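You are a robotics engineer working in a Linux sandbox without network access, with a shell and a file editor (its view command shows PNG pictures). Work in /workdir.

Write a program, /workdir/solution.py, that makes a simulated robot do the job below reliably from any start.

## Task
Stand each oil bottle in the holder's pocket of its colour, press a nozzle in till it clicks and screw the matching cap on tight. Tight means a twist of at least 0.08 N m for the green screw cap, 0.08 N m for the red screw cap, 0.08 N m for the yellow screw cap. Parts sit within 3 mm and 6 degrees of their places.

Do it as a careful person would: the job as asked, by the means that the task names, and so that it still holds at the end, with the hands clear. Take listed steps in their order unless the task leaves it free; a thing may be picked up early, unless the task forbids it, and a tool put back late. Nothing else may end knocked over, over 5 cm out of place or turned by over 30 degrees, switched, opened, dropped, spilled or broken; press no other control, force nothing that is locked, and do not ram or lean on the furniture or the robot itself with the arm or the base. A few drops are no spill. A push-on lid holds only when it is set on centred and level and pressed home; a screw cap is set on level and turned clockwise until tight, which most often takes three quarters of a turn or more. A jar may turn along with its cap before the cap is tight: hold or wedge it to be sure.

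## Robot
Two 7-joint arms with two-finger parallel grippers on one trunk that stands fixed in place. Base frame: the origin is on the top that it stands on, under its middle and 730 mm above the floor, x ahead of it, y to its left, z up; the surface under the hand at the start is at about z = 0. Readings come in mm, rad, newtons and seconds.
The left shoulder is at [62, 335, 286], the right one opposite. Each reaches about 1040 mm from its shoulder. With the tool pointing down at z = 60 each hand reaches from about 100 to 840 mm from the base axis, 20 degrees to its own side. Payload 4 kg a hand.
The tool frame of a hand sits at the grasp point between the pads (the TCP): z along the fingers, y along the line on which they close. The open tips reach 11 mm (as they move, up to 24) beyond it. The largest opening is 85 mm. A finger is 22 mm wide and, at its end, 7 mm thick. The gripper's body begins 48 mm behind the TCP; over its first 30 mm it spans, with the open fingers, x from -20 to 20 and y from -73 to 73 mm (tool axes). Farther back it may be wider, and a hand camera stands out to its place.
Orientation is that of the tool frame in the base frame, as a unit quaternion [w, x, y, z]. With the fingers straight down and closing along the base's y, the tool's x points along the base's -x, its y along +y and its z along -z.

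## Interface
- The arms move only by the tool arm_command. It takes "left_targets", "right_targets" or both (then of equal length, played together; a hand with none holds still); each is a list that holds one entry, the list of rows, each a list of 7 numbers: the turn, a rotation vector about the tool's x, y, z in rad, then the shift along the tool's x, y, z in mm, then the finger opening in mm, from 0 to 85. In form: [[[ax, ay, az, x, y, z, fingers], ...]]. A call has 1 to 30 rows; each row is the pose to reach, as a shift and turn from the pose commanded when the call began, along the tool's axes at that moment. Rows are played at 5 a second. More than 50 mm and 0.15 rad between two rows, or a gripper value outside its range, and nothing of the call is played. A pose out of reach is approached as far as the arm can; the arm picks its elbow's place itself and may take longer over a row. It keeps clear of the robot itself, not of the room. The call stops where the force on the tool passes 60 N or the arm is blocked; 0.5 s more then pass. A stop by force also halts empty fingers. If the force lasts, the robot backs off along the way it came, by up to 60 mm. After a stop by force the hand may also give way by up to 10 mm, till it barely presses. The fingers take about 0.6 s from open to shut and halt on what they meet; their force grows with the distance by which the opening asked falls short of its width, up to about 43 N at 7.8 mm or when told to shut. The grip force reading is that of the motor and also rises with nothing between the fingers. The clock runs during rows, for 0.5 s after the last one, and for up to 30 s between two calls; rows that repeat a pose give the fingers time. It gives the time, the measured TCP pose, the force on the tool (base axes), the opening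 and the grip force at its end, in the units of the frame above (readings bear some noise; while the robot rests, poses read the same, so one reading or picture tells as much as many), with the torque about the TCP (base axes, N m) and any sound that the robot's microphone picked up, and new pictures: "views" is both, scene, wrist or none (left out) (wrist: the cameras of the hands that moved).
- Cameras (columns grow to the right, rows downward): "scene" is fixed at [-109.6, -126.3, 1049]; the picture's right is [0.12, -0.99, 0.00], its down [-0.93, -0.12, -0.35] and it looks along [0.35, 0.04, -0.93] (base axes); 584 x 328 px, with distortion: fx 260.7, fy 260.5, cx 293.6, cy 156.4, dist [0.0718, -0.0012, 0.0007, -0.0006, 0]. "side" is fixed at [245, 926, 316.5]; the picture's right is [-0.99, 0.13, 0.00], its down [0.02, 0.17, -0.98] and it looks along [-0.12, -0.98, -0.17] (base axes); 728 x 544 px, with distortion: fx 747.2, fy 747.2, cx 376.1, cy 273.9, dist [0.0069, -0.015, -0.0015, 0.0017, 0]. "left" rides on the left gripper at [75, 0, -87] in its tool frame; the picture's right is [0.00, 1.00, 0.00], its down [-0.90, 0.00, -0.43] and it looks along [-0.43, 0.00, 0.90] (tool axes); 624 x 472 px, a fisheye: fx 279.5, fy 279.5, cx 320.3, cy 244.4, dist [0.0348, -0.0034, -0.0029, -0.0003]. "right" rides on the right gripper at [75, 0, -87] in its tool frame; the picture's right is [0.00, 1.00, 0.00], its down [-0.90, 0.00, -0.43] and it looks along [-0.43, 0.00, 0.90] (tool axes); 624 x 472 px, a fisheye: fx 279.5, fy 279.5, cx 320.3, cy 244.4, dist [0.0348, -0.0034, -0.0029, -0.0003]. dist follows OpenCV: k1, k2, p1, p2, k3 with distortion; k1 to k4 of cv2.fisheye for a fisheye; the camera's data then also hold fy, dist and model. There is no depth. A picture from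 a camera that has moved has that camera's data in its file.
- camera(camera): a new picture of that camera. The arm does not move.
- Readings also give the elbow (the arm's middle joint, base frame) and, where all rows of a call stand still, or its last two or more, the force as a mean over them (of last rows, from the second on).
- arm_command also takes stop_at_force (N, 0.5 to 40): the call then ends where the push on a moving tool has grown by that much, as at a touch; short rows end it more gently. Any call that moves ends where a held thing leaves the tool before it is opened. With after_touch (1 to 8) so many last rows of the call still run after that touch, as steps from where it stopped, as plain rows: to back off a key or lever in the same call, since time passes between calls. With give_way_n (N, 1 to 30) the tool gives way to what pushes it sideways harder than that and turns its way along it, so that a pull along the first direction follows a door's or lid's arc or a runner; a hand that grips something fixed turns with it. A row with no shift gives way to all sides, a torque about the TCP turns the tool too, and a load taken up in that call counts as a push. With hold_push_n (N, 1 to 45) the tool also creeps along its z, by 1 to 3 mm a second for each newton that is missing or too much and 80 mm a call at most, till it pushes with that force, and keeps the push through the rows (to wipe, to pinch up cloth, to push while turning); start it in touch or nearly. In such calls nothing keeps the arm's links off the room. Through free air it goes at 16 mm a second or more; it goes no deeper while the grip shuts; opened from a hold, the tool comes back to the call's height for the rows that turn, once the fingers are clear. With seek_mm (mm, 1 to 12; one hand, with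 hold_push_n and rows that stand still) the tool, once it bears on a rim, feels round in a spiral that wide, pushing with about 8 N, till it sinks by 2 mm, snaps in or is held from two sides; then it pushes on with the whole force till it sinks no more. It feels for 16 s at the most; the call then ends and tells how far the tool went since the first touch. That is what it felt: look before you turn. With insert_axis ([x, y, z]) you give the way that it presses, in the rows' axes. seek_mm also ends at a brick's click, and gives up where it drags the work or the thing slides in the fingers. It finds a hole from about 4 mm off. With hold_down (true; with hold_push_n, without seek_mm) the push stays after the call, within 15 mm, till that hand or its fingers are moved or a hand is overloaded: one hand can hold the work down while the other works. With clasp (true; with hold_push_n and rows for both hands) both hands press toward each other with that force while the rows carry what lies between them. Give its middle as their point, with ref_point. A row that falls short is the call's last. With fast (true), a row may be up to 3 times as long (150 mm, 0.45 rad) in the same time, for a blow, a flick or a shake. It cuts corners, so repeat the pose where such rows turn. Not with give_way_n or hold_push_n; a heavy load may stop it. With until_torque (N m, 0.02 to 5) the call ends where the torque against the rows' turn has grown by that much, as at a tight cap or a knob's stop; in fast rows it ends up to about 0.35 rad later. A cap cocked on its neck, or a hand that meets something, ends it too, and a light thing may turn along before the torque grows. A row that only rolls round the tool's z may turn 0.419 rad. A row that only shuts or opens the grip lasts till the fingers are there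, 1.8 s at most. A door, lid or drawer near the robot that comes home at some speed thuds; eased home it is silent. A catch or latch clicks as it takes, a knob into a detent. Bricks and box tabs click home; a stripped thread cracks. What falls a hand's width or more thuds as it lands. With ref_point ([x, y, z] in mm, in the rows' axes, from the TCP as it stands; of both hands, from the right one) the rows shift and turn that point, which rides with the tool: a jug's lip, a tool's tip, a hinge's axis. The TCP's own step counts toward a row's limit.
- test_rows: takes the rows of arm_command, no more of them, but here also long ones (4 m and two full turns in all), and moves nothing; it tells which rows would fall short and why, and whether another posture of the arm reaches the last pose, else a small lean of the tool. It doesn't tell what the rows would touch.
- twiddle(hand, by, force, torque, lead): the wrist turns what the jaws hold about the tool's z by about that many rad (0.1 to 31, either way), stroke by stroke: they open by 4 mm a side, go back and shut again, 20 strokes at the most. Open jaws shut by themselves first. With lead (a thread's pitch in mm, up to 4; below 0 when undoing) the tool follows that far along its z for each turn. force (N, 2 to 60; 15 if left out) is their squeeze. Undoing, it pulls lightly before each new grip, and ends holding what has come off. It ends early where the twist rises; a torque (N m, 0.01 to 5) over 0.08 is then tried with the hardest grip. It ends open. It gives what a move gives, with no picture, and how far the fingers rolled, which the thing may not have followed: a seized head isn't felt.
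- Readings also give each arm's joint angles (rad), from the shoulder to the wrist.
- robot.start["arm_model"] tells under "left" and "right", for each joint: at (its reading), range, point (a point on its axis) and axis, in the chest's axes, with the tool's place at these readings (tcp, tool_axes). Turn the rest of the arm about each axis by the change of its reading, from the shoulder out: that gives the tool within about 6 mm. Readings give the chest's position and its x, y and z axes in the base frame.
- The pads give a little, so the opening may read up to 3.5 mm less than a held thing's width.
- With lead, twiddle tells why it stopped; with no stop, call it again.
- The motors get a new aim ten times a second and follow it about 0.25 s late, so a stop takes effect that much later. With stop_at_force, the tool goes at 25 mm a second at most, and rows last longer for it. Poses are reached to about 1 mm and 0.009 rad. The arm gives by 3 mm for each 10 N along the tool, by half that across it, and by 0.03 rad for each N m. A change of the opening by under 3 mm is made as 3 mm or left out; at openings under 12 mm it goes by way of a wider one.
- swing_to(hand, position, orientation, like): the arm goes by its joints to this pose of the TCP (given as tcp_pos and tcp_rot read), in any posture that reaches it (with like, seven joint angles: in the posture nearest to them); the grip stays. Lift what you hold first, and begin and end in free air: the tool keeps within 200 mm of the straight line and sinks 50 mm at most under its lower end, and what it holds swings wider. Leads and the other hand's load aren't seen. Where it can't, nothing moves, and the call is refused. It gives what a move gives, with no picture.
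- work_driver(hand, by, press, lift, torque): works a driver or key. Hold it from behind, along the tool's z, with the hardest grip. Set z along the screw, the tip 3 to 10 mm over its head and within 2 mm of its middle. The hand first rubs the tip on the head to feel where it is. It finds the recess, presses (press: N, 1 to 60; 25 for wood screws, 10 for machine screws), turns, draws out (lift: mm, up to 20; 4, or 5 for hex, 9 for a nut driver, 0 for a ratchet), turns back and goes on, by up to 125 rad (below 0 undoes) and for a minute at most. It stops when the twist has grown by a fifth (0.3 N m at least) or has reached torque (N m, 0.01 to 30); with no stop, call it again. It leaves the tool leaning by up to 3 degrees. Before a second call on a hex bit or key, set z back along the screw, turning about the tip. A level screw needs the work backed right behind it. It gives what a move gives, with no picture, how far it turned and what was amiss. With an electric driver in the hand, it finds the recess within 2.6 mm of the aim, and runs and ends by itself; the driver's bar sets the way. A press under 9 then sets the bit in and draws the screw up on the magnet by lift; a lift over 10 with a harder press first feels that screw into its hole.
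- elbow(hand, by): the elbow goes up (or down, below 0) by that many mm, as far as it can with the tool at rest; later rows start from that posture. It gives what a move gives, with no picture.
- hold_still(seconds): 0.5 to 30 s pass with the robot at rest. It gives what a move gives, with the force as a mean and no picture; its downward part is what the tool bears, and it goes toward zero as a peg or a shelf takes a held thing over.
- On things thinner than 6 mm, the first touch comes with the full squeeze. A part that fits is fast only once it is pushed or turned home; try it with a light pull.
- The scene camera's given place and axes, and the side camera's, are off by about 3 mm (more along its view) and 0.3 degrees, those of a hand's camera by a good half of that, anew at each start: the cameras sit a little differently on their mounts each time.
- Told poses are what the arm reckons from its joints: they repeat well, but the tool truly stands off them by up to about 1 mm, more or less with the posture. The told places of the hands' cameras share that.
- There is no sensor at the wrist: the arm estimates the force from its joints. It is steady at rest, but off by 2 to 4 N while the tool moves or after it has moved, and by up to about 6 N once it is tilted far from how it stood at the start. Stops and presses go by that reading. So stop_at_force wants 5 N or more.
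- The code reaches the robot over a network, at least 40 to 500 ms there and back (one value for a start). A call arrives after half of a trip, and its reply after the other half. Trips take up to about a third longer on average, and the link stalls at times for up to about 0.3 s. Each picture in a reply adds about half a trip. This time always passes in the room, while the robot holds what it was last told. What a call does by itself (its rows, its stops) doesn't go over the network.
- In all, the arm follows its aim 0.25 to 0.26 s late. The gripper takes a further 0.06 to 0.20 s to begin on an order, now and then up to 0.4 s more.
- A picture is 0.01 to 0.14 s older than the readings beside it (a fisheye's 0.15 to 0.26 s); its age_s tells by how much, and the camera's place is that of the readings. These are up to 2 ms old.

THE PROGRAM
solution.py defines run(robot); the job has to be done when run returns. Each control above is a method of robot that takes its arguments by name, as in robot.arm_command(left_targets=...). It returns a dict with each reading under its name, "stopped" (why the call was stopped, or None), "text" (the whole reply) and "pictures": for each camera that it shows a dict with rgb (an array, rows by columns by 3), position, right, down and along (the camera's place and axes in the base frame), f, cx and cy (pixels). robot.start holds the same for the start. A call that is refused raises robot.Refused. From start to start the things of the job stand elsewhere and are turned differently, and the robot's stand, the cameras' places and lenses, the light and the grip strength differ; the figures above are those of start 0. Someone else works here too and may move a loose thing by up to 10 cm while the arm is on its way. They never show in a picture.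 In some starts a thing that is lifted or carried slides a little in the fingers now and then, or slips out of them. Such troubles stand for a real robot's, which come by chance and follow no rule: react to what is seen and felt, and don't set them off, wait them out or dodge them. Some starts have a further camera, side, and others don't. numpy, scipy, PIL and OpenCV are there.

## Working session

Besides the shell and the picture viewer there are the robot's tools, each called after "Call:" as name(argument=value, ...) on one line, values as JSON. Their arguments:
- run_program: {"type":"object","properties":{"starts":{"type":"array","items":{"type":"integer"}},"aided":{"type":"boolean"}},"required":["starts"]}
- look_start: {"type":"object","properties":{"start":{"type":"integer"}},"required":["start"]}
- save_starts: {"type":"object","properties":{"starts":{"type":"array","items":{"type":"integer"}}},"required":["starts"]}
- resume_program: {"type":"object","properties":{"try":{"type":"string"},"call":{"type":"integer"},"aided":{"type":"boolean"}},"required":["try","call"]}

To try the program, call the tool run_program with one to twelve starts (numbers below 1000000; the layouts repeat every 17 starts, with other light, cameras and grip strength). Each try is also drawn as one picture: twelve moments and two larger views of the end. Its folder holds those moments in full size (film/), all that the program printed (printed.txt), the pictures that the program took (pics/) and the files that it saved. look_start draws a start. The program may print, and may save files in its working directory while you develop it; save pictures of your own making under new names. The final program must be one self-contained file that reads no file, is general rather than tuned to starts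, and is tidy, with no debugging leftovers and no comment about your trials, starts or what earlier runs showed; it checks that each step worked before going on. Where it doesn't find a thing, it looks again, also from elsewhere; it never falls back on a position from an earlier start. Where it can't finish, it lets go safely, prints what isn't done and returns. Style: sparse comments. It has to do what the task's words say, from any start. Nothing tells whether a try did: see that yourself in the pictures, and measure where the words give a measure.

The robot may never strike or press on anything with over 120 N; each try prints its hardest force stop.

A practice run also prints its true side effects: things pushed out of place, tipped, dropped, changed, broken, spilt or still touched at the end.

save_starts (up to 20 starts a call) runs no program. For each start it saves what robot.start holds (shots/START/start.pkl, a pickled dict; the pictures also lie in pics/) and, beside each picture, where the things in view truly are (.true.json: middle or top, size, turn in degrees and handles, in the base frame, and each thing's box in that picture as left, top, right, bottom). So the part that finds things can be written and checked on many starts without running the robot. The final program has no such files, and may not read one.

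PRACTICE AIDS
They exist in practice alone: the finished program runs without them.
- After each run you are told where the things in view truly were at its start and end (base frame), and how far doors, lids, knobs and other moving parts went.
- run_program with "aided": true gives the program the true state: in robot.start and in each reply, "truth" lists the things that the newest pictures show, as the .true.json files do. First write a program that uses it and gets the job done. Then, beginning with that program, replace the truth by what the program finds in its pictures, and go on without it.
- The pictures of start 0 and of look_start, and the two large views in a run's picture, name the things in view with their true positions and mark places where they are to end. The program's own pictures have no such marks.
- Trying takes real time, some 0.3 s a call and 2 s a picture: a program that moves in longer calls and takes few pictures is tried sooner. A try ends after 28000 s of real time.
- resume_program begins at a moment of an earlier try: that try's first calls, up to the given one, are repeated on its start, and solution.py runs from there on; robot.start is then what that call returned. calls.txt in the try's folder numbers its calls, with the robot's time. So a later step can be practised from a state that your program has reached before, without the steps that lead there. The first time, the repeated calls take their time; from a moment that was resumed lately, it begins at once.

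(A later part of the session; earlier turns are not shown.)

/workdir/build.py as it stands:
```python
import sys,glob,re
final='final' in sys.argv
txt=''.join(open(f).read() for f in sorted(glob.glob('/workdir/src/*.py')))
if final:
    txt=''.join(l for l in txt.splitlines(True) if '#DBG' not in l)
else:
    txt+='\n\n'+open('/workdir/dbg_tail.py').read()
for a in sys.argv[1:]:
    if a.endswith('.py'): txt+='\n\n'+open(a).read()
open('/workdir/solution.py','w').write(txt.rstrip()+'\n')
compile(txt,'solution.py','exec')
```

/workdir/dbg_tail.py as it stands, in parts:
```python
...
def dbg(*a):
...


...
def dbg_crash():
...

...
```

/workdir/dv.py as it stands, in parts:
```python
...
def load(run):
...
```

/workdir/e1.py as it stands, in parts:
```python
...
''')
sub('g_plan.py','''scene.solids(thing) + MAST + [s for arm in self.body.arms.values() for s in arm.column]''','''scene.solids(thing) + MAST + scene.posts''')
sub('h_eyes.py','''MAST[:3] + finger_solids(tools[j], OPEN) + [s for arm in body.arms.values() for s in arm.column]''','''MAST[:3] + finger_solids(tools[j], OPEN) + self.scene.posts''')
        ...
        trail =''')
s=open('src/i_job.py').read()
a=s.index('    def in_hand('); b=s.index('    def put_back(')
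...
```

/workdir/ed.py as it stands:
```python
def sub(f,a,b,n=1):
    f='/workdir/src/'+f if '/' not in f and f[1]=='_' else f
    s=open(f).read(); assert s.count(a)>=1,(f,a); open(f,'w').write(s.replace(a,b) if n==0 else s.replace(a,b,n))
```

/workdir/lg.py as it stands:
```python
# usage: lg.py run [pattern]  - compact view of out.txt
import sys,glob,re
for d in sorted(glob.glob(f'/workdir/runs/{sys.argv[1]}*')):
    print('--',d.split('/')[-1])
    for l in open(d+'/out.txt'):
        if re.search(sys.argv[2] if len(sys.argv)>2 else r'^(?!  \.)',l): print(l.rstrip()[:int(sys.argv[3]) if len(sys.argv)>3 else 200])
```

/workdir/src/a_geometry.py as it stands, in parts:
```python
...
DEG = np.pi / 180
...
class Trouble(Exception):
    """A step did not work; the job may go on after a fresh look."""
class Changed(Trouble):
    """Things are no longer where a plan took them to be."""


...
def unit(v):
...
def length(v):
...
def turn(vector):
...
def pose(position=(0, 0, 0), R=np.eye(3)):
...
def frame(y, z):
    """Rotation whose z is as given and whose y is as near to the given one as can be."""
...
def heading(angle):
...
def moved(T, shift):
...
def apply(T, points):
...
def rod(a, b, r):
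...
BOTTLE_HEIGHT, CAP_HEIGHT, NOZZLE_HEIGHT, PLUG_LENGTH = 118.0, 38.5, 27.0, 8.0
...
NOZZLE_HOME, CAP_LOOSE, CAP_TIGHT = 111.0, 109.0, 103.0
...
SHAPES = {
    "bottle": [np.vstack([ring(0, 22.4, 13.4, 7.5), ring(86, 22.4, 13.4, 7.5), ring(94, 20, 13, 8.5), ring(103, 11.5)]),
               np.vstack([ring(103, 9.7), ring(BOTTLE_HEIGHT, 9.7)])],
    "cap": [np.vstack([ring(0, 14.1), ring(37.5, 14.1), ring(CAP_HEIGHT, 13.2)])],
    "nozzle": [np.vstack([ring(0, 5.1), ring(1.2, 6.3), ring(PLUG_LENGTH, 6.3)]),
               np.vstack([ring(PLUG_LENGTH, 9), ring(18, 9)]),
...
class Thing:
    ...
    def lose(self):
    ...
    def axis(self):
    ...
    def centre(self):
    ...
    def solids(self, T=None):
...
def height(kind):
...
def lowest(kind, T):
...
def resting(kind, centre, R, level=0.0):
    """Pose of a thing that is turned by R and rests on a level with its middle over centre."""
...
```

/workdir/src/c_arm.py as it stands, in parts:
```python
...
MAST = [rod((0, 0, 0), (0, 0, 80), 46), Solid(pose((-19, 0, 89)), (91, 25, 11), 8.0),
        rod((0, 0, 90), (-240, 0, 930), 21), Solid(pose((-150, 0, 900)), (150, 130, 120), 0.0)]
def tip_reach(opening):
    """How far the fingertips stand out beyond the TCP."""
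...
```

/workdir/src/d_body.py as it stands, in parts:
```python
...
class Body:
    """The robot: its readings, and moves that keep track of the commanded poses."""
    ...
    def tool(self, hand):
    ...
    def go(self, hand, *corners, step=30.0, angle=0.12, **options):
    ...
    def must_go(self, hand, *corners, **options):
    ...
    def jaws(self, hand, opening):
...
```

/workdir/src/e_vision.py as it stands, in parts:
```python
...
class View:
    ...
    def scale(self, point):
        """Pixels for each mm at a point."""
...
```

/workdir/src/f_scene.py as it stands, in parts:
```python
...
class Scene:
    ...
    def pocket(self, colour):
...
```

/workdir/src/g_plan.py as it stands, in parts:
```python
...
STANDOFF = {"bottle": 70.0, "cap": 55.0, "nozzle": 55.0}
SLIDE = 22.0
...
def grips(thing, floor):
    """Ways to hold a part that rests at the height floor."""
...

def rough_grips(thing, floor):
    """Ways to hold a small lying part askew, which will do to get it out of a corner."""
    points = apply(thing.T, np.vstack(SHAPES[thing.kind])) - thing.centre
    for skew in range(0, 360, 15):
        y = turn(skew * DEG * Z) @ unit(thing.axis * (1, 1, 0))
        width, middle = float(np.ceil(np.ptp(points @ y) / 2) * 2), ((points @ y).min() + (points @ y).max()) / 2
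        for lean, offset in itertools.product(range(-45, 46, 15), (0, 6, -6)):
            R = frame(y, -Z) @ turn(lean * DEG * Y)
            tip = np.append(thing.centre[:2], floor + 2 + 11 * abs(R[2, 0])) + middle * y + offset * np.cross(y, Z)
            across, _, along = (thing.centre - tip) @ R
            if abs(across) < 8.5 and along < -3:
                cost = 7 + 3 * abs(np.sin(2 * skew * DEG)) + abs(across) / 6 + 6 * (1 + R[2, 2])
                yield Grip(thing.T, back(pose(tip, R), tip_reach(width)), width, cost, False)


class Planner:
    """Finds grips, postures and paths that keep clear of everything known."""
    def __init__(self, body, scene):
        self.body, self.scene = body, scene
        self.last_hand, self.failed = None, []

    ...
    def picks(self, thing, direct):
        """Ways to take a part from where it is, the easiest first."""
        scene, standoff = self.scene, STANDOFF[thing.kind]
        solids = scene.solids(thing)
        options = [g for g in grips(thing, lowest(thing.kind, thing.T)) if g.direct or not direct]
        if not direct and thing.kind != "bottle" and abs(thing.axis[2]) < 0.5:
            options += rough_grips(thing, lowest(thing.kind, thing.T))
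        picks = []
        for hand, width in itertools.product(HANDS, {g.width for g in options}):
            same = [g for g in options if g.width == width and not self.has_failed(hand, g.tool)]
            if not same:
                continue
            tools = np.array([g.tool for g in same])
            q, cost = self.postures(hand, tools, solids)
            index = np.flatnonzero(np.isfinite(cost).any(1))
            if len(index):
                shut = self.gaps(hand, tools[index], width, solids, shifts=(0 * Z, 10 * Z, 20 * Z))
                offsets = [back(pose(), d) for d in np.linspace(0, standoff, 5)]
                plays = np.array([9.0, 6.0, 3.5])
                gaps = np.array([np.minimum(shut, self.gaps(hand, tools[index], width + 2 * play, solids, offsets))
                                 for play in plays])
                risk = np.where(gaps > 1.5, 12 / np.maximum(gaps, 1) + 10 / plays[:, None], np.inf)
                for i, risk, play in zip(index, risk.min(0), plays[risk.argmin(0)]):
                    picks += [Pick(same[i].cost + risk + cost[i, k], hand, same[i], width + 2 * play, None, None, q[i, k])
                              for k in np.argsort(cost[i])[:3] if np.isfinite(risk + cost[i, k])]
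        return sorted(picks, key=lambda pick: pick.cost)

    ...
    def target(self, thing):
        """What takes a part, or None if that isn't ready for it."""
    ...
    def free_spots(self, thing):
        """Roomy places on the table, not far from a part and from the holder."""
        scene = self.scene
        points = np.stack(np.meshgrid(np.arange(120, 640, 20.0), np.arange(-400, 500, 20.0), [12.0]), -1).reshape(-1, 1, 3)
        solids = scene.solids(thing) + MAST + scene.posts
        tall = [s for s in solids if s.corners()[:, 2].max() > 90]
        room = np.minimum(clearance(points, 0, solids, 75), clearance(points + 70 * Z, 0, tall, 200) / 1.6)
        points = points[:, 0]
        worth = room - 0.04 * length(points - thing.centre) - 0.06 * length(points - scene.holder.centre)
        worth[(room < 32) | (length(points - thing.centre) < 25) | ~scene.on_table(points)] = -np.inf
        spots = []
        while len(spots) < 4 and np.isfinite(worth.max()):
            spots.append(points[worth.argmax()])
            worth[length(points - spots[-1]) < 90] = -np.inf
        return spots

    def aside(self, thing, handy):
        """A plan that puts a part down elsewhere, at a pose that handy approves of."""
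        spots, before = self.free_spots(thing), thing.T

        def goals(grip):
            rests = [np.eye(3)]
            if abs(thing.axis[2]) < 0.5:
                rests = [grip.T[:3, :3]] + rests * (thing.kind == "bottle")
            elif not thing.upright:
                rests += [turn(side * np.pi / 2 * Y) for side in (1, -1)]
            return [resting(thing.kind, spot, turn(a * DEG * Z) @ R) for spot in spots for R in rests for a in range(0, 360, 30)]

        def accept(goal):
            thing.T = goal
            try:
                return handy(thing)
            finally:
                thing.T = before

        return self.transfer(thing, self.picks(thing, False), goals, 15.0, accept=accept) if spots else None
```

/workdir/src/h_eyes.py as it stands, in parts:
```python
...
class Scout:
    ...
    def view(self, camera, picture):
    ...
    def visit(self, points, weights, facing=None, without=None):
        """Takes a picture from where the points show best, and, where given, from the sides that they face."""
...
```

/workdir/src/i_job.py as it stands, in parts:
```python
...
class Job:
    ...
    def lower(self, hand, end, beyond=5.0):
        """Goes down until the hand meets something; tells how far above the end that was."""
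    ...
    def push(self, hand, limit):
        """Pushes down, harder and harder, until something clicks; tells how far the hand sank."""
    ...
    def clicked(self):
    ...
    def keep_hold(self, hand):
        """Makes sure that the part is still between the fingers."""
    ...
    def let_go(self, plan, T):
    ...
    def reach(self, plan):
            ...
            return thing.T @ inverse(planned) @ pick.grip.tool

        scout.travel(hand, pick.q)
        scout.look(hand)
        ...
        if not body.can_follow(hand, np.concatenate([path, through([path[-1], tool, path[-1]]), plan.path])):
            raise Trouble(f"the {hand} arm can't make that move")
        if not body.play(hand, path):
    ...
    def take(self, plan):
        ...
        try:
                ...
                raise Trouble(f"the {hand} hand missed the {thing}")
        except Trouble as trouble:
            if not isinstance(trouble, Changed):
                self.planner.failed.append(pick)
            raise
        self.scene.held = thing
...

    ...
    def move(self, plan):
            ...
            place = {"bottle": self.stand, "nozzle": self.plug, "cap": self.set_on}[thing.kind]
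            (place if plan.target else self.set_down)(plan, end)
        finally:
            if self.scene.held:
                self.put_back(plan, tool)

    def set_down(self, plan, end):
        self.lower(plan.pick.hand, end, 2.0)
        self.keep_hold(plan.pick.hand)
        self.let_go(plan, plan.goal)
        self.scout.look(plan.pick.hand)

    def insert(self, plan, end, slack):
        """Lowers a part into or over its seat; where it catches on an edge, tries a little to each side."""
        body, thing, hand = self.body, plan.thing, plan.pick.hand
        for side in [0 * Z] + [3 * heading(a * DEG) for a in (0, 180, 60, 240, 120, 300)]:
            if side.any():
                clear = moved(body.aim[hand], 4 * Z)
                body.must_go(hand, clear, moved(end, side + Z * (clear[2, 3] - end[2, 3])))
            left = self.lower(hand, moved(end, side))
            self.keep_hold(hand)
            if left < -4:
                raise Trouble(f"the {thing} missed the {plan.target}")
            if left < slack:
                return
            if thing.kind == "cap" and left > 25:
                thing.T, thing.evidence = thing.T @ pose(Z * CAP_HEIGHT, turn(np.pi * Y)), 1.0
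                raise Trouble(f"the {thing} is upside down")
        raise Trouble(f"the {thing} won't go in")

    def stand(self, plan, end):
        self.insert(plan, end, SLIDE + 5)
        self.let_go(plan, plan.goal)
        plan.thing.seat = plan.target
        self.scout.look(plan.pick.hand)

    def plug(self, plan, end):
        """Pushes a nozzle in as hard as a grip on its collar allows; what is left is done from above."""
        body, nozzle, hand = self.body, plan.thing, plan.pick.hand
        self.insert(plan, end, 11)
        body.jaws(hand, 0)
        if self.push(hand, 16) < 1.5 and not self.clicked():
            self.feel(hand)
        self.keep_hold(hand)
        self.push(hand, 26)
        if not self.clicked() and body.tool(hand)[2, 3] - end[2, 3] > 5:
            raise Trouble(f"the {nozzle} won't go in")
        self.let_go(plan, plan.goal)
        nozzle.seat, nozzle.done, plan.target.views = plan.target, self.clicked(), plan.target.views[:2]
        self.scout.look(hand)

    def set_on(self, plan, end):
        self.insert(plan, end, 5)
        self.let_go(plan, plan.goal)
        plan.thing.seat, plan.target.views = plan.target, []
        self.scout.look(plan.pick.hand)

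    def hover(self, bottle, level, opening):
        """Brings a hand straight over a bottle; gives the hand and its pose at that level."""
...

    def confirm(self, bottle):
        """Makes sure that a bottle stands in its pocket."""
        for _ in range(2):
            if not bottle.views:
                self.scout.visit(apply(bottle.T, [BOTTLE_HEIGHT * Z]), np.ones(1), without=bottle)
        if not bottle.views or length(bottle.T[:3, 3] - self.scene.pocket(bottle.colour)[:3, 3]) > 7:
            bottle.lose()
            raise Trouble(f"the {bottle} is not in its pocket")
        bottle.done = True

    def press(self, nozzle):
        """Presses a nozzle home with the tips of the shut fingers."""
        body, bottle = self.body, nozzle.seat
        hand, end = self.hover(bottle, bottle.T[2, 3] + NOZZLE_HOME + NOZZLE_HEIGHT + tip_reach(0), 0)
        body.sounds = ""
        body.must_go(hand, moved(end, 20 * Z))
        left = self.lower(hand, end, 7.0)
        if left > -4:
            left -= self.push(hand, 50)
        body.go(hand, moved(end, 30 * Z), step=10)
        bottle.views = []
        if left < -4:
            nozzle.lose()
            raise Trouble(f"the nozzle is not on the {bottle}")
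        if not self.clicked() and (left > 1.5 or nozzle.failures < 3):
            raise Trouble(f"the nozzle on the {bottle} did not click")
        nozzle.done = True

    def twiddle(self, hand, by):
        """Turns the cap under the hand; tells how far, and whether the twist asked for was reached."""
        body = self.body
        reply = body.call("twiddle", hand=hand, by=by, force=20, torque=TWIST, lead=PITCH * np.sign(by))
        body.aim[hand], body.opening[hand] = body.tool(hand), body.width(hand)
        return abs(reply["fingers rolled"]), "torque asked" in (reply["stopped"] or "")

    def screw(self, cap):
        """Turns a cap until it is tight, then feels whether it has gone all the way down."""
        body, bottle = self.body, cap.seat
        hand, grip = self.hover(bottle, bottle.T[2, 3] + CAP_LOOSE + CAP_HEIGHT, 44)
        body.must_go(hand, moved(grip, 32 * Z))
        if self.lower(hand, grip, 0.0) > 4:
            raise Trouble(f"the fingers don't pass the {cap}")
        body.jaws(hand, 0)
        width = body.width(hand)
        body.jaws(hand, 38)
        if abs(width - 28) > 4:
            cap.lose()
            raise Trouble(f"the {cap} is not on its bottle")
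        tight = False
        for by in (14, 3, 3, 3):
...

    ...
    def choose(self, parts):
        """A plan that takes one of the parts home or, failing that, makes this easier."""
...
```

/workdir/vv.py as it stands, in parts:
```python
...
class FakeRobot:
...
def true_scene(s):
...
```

```bash
cd /workdir && python3 - <<'E'
from ed import sub
s=open('src/i_job.py').read()
def cut(name,nxt,new):
    global s
    a=s.index(f'    def {name}('); b=s.index(f'    def {nxt}('); s=s[:a]+new+s[b:]
cut('feel','push','')
cut('set_down','stand','''    def set_down(self, plan, end):
        left = self.lower(plan.pick.hand, end, 2.0)
        self.keep_hold(plan.pick.hand)
        if left > (SLIDE + 5 if plan.thing.kind == "bottle" else 8):
            self.planner.taken.append(plan.goal[:3, 3])
            raise Trouble(f"something is in the way of the {plan.thing}")
        self.let_go(plan, plan.goal)
        self.scout.look(plan.pick.hand)

    def probe(self, plan, end, side):
        """Lowers a part a little to one side of its seat; tells how far above the seat it stops."""
        body, thing, hand = self.body, plan.thing, plan.pick.hand
        goal = moved(end, side)
        if length((goal - body.aim[hand])[:2, 3]) > 1:
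            clear = moved(body.aim[hand], 4 * Z)
            body.must_go(hand, clear, moved(goal, Z * (clear - goal)[2, 3]))
        left = self.lower(hand, goal)
        self.keep_hold(hand)
        if left < -4:
            raise Trouble(f"the {thing} missed the {plan.target}")
        if thing.kind == "cap" and left > 25:
            thing.T, thing.evidence = thing.T @ pose(Z * CAP_HEIGHT, turn(np.pi * Y)), 1.0
            raise Trouble(f"the {thing} is upside down")
        return left

    def insert(self, plan, end, slack, hop):
        """Lowers a part into or over its seat; where it catches on an edge, tries to each side."""
        sides, levels = [0 * Z] + [hop * heading(a * DEG) for a in (0, 180, 60, 240, 120, 300)], []
        for side in sides:
            levels.append(self.probe(plan, end, side))
            if levels[-1] < slack:
                return
        best = int(np.argmin(levels)) if min(levels) < levels[0] - 0.8 else 0
        if levels[best] > slack + 3 or self.probe(plan, end, sides[best]) > slack + 3:
            raise Trouble(f"the {plan.thing} won't go in")

''')
cut('stand','hover','''    def stand(self, plan, end):
        self.insert(plan, end, SLIDE + 5, 3.0)
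        self.let_go(plan, plan.goal)
        plan.thing.seat = plan.target
        self.scout.look(plan.pick.hand)

    def plug(self, plan, end):
        """Pushes a nozzle in as hard as a grip on its collar allows; what is left is done from above."""
        body, nozzle, bottle, hand = self.body, plan.thing, plan.target, plan.pick.hand
        views, bottle.views, bottle.done = bottle.views, [], False
        self.insert(plan, end, 6.3, 2.2)
        body.jaws(hand, 0)
        self.push(hand, 26)
        self.keep_hold(hand)
        if not self.clicked() and body.tool(hand)[2, 3] - end[2, 3] > 5:
            raise Trouble(f"the {nozzle} won't go in")
        self.let_go(plan, plan.goal)
        nozzle.seat, nozzle.done, bottle.views, bottle.done = bottle, self.clicked(), views[:2], True
        self.scout.look(hand)

    def set_on(self, plan, end):
        self.insert(plan, end, 5, 3.0)
        self.let_go(plan, plan.goal)
        plan.thing.seat, plan.target.views = plan.target, []
        self.scout.look(plan.pick.hand)

''')
cut('confirm','twiddle','''    def confirm(self, bottle):
        """Makes sure from above that a bottle stands upright in its pocket."""
        top = apply(bottle.T, [BOTTLE_HEIGHT * Z])
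        for look in range(4):
            if any(unit(view.eye - top[0])[2] > 0.75 and view.scale(top[0]) > 0.8 for view in bottle.views):
                break
            if look < 3:
                self.scout.visit(top, np.ones(1), Z, bottle)
        if not bottle.views or length(bottle.T[:3, 3] - self.scene.pocket(bottle.colour)[:3, 3]) > 7:
            bottle.lose()
            raise Trouble(f"the {bottle} is not in its pocket")
        bottle.done = True

    def pinch(self, part, angles, least):
        """Shuts the fingers on a part that sits on a bottle, which also rights it; gives the hand and its pose."""
        body, bottle = self.body, part.seat
        hand, grip = self.hover(bottle, bottle.T[2, 3] + CAP_LOOSE + CAP_HEIGHT, 44)
        body.must_go(hand, moved(grip, 32 * Z))
        if self.lower(hand, grip, 0.0) > 4:
            raise Trouble(f"the fingers don't pass the {part}")
        for angle in angles:
            body.go(hand, grip @ pose(R=turn(angle * DEG * Z)))
            body.jaws(hand, 0)
            width = body.width(hand)
            body.jaws(hand, 38)
            dbg("pinch", width)  #DBG
        if width < least:
            part.lose()
            raise Trouble(f"the {part} is not on the {bottle}")
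        return hand, grip

    def press(self, nozzle):
        """Presses a nozzle home with the tips of the shut fingers."""
        body, bottle = self.body, nozzle.seat
        if nozzle.failures:
            self.pinch(nozzle, (-45, 45, 0), 6)
        hand, end = self.hover(bottle, bottle.T[2, 3] + NOZZLE_HOME + NOZZLE_HEIGHT + tip_reach(0), 0)
        body.sounds = ""
        body.must_go(hand, moved(end, 20 * Z))
        left = self.lower(hand, end, 7.0)
        if left > -4:
            left -= self.push(hand, 50)
        body.go(hand, moved(end, 30 * Z), step=10)
        bottle.views = []
        if not self.clicked() and (abs(left + 1) > 2.5 or nozzle.failures < 3):
            raise Trouble(f"the nozzle on the {bottle} did not click")
        nozzle.done = True

''')
s=s.replace('''        hand, grip = self.hover(bottle, bottle.T[2, 3] + CAP_LOOSE + CAP_HEIGHT, 44)
        body.must_go(hand, moved(grip, 32 * Z))
        if self.lower(hand, grip, 0.0) > 4:
            raise Trouble(f"the fingers don't pass the {cap}")
        body.jaws(hand, 0)
        width = body.width(hand)
        body.jaws(hand, 38)
        if abs(width - 28) > 4:
            cap.lose()
            raise Trouble(f"the {cap} is not on its bottle")
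''','''        hand, grip = self.pinch(cap, (0,), 23)
''')
s=s.replace('''            (place if plan.target else self.set_down)(plan, end)
        finally:''','''            (place if plan.target else self.set_down)(plan, end)
        except Changed:
            gap = (body.tool(hand) @ held - plan.goal)[:3, 3]
            if plan.target in self.scene.bottles and length(gap[:2]) < 10 and gap[2] < 55:
                thing.T, thing.seat = plan.goal, plan.target
            raise
        finally:''')
s=s.replace('''            raise Trouble(f"the {hand} arm can't make that move")''','''            self.planner.failed.append(pick)
            raise Changed(f"the {hand} arm can't make that move")''')
s=s.replace('''            except Trouble as trouble:
                print(f"{trouble}; trying again")
''','''            except Exception as trouble:
                print(f"{trouble}; trying again")
                dbg_crash() if not isinstance(trouble, Trouble) else 0  #DBG
''')
s=s.replace('''        except Trouble as trouble:
            print(trouble)
        except Exception: dbg_crash()  #DBG
''','''        except Exception as trouble:
            print(trouble)
            dbg_crash() if not isinstance(trouble, Trouble) else 0  #DBG
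''')
open('src/i_job.py','w').write(s)
sub('g_plan.py','self.last_hand, self.failed = None, []','self.last_hand, self.failed, self.taken = None, [], []')
sub('g_plan.py','''solids = scene.solids(thing) + MAST + scene.posts
''','''solids = scene.solids(thing) + MAST + scene.posts + [rod(p, p + 40 * Z, 60) for p in self.taken]
''')
sub('g_plan.py','goals, 15.0, accept=accept)','goals, 50.0, accept=accept)')
sub('a_geometry.py','''    """Things are no longer where a plan took them to be."""''','''    """A plan no longer holds, through no fault of the grip."""''')
E
python3 build.py && echo ok; grep -n "push " runs/01[789]*/out.txt | grep -v True | head -0; grep -h -A14 "hold_still.*" /dev/null; grep -h -B1 "# push.*True" runs/018_start6[0-2]/out.txt | head -12 | cut -c1-150
```

```text
ok
  .[110] t205.1 arm_command left  p[273.2, 78.8, 145.8] tilt70 F[-0.8, -2.0, -2.0] w18.0/36.7  
  # push 5.8 True
  .[111] t205.9 arm_command left  p[273.5, 78.8, 145.6] tilt70 F[-1.3, -2.8, -1.7] w18.0/37.1  
  # push 0.0 True
--
  .[146] t260.9 arm_command left  p[242.7, -28.7, 146.7] tilt70 F[-1.5, -0.6, 1.6] w17.7/36.4  
  # push 4.8 True
--
  .[182] t328.8 arm_command left  p[242.5, -110.3, 145.4] tilt71 F[0.2, 1.7, 9.6] w18.0/36.6  
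  # push 4.1 True
--
  .[134] t237.6 arm_command left  p[273.6, 78.5, 145.4] tilt70 F[-1.2, -1.8, 0.1] w17.9/43.7  
```

```bash
cd /workdir && sed -i 's/unit(view.eye - top\[0\])\[2\] > 0.75/unit(view.eye - top[0])[2] > 0.7/' src/i_job.py && python3 lg.py 019_start63 'found white|no way' 120 | tail -8;  python3 lg.py 019_start75 'found white|no way' 120 | tail -5; python3 lg.py 019_start77 'found green|no way' 120 | tail -5
cat > t_corner.py <<'E'
exec(open('/workdir/vv.py').read())
def setup(s,kind,local,ang):
    b=Body(FakeRobot(dv.pickle.load(open(f'shots/{s%17}/start.pkl','rb'))))
    job=Job(b.robot); sc=true_scene(s); sc.posts=job.scene.posts; job.scene=sc; job.planner=Planner(job.body,sc)
    for t in sc.bottles: t.T=sc.pocket(t.colour); t.seat=sc.holder; t.done=True
    if kind=='cap':
        for n,t in zip(sc.nozzles,sc.bottles): n.T=t.T@pose(NOZZLE_HOME*Z); n.seat=t; n.done=True
    t=(sc.nozzles if kind=='nozzle' else sc.caps)[0]
    H=sc.holder.T; R=H[:3,:3]@turn(ang*DEG*Z)@frame(Z,X); P=np.vstack(SHAPES[kind])-Z*height(kind)/2
    x,side,gap=local; ext=(-side*(P@R.T@H[:3,1])).max()
    t.T=resting(kind,apply(H,(x,side*(35+gap+ext),0)),R)
    return job,t
if __name__=='__main__':
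  for s in map(int,sys.argv[2:]):
    for side in (1,-1):
      for x in (0,42):
        for gap in (1,6):
            out=[]
            for ang in (0,30,60,90,270,315):
                job,t=setup(s,sys.argv[1],(x,side,gap),ang); t0=time.time(); p=job.choose([t])
                out.append('--' if p is None else 'H ' if p.target else 'a ')
                if p is None: out[-1]='-%d'%min(9,len(job.planner.picks(t,False)))
            print(s,t.centre[:2].round(),side,x,gap,*out,flush=True)
E
(python3 t_corner.py nozzle 63 > o1.txt 2>&1 & python3 t_corner.py nozzle 75 > o2.txt 2>&1; wait); cat o1.txt o2.txt
```

```text
  # found white leaflet [507.4 227.9 132.5] [0. 0. 1.] 0.94 1.2
  # found white holder [211.7 129.3  20.5] [0. 0. 1.] 0.91 1.3
  # found white nozzle [330.5  50.2   9. ] [ 0.99 -0.1   0.  ] 0.94 1.1
  # found white nozzle [416.2 -51.1   9. ] [-0.6  0.8  0. ] 0.93 1.1
  # found white nozzle [274.   85.2   9. ] [-0.02  1.    0.  ] 0.9 1.1
  # found white nozzle [368.3  73.5   9. ] [ 0.38 -0.93  0.  ] 0.85 1.0
  # found white nozzle [257.9  79.2   9. ] [0.23 0.97 0.  ] 0.61 1.0
no way to take the white nozzle; trying again
  # found white nozzle [306.7 171.8   9. ] [-0.64 -0.77  0.  ] 0.76 1.0
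no way to take the white nozzle; trying again
  # found white nozzle [306.8 171.9   9. ] [-0.63 -0.78  0.  ] 0.75 1.0
no way to take the white nozzle; trying again
  # found white nozzle [306.8 171.9   9. ] [-0.64 -0.77  0.  ] 0.74 1.0
  # found green bottle [369.2 -14.5  59. ] [0. 0. 1.] 0.8 1.1
  # found green cap [ 153.8 -343.4   14.1] [ 0.04 -1.    0.  ] 0.83 1.8
  # found green cap [ 135.9 -347.4   14.1] [ 0.09 -1.    0.  ] 0.63 1.0
  # found green bottle [ 337.1 -134.3   13.4] [-0.21 -0.98  0.  ] 0.69 5.7
no way to take the green bottle; trying again
63 [257. 130.] 1 0 1 -0 a  H  H  a  a 
63 [262. 130.] 1 0 6 a  a  H  H  a  a 
63 [257.  88.] 1 42 1 -0 a  H  H  a  a 
63 [262.  88.] 1 42 6 a  a  H  H  a  a 
63 [161. 130.] -1 0 1 -0 -0 a  a  H  a 
63 [156. 130.] -1 0 6 a  a  a  a  H  H 
63 [161.  88.] -1 42 1 -0 -0 a  a  H  a 
63 [156.  88.] -1 42 6 a  a  a  a  H  H 
75 [307. 180.] 1 0 1 -0 a  H  H  a  a 
75 [312. 180.] 1 0 6 a  a  H  H  a  a 
75 [307. 138.] 1 42 1 -0 a  H  H  a  a 
75 [312. 138.] 1 42 6 a  a  H  H  a  a 
75 [211. 180.] -1 0 1 -0 -0 a  a  H  a 
75 [206. 180.] -1 0 6 a  a  a  a  H  H 
75 [211. 138.] -1 42 1 -0 -0 a  a  H  a 
75 [206. 138.] -1 42 6 a  a  a  a  H  H 
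```

```bash
cd /workdir && python3 - <<'E'
from ed import sub
sub('g_plan.py','''def rough_grips(thing, floor):''','''def rough_grips(thing, floor, fineness):''')
sub('g_plan.py','''        for lean, offset in itertools.product(range(-45, 46, 15), (0, 6, -6)):''','''        for lean, offset in itertools.product(np.arange(-45, 46, 15 / fineness), np.arange(-6, 7, 6 / fineness ** 2)):''')
sub('g_plan.py','''floor + 2 + 11 * abs(R[2, 0]))''','''floor + 1.6 + 11 * abs(R[2, 0]))''')
sub('g_plan.py','''            if abs(across) < 8.5 and along < -3:''','''            if abs(across) < 9 and along < -2.5:''')
sub('g_plan.py','''        scene, standoff = self.scene, STANDOFF[thing.kind]
        solids = scene.solids(thing)
        options = [g for g in grips(thing, lowest(thing.kind, thing.T)) if g.direct or not direct]
        if not direct and thing.kind != "bottle" and abs(thing.axis[2]) < 0.5:
            options += rough_grips(thing, lowest(thing.kind, thing.T))
        picks = []
''','''        floor = lowest(thing.kind, thing.T)
        options = [g for g in grips(thing, floor) if g.direct or not direct]
        if direct or thing.kind == "bottle" or abs(thing.axis[2]) > 0.5:
            return self.rate(thing, options)
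        picks = self.rate(thing, options + list(rough_grips(thing, floor, 1)))
        return picks if len(picks) > 30 else self.rate(thing, options + list(rough_grips(thing, floor, 2)))

    def rate(self, thing, options):
        """Those of the grips that a hand can take, the easiest first."""
        solids, standoff, picks = self.scene.solids(thing), STANDOFF[thing.kind], []
''')
sub('g_plan.py','''np.where(gaps > 1.5, 12 / np.maximum(gaps, 1) + 10''','''np.where(gaps > 1.0, 12 / np.maximum(gaps, 1) + 10''')
E
sed -i 's/for ang in (0,30,60,90,270,315)/for ang in (0,20,40,200,220,240)/; s/for gap in (1,6)/for gap in (0,)/; s/for x in (0,42)/for x in (0,30)/; s/print(s,t.centre\[:2\].round(),side,x,gap,\*out,flush=True)/print(s,t.centre[:2].round(),side,x,gap,*out,round(time.time()-t0),flush=True)/' t_corner.py
(python3 t_corner.py nozzle 63 75 > o1.txt 2>&1 & python3 t_corner.py cap 75 70 > o2.txt 2>&1; wait); cat o1.txt o2.txt
```

```text
63 [258. 130.] 1 0 0 a  a  a  a  a  a  10
63 [258. 100.] 1 30 0 a  a  a  a  a  a  1
63 [161. 130.] -1 0 0 a  a  a  a  a  H  0
63 [161. 100.] -1 30 0 a  a  a  a  a  H  0
75 [308. 180.] 1 0 0 a  a  a  a  a  a  6
75 [308. 150.] 1 30 0 a  a  a  a  a  a  1
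75 [211. 180.] -1 0 0 a  a  a  a  a  H  0
75 [211. 150.] -1 30 0 a  a  a  a  a  H  0
75 [318. 180.] 1 0 0 a  a  a  a  a  a  4
75 [318. 150.] 1 30 0 a  a  a  a  a  a  3
75 [201. 180.] -1 0 0 a  a  a  a  a  H  0
75 [201. 150.] -1 30 0 a  a  a  a  a  H  0
70 [ 318. -120.] 1 0 0 a  a  a  a  a  a  5
70 [ 318. -150.] 1 30 0 a  a  a  a  a  a  3
70 [ 201. -120.] -1 0 0 a  a  a  a  a  H  0
70 [ 201. -150.] -1 30 0 a  a  a  a  a  H  0
```

```bash
cd /workdir && python3 build.py
```

```text
(no output)
```

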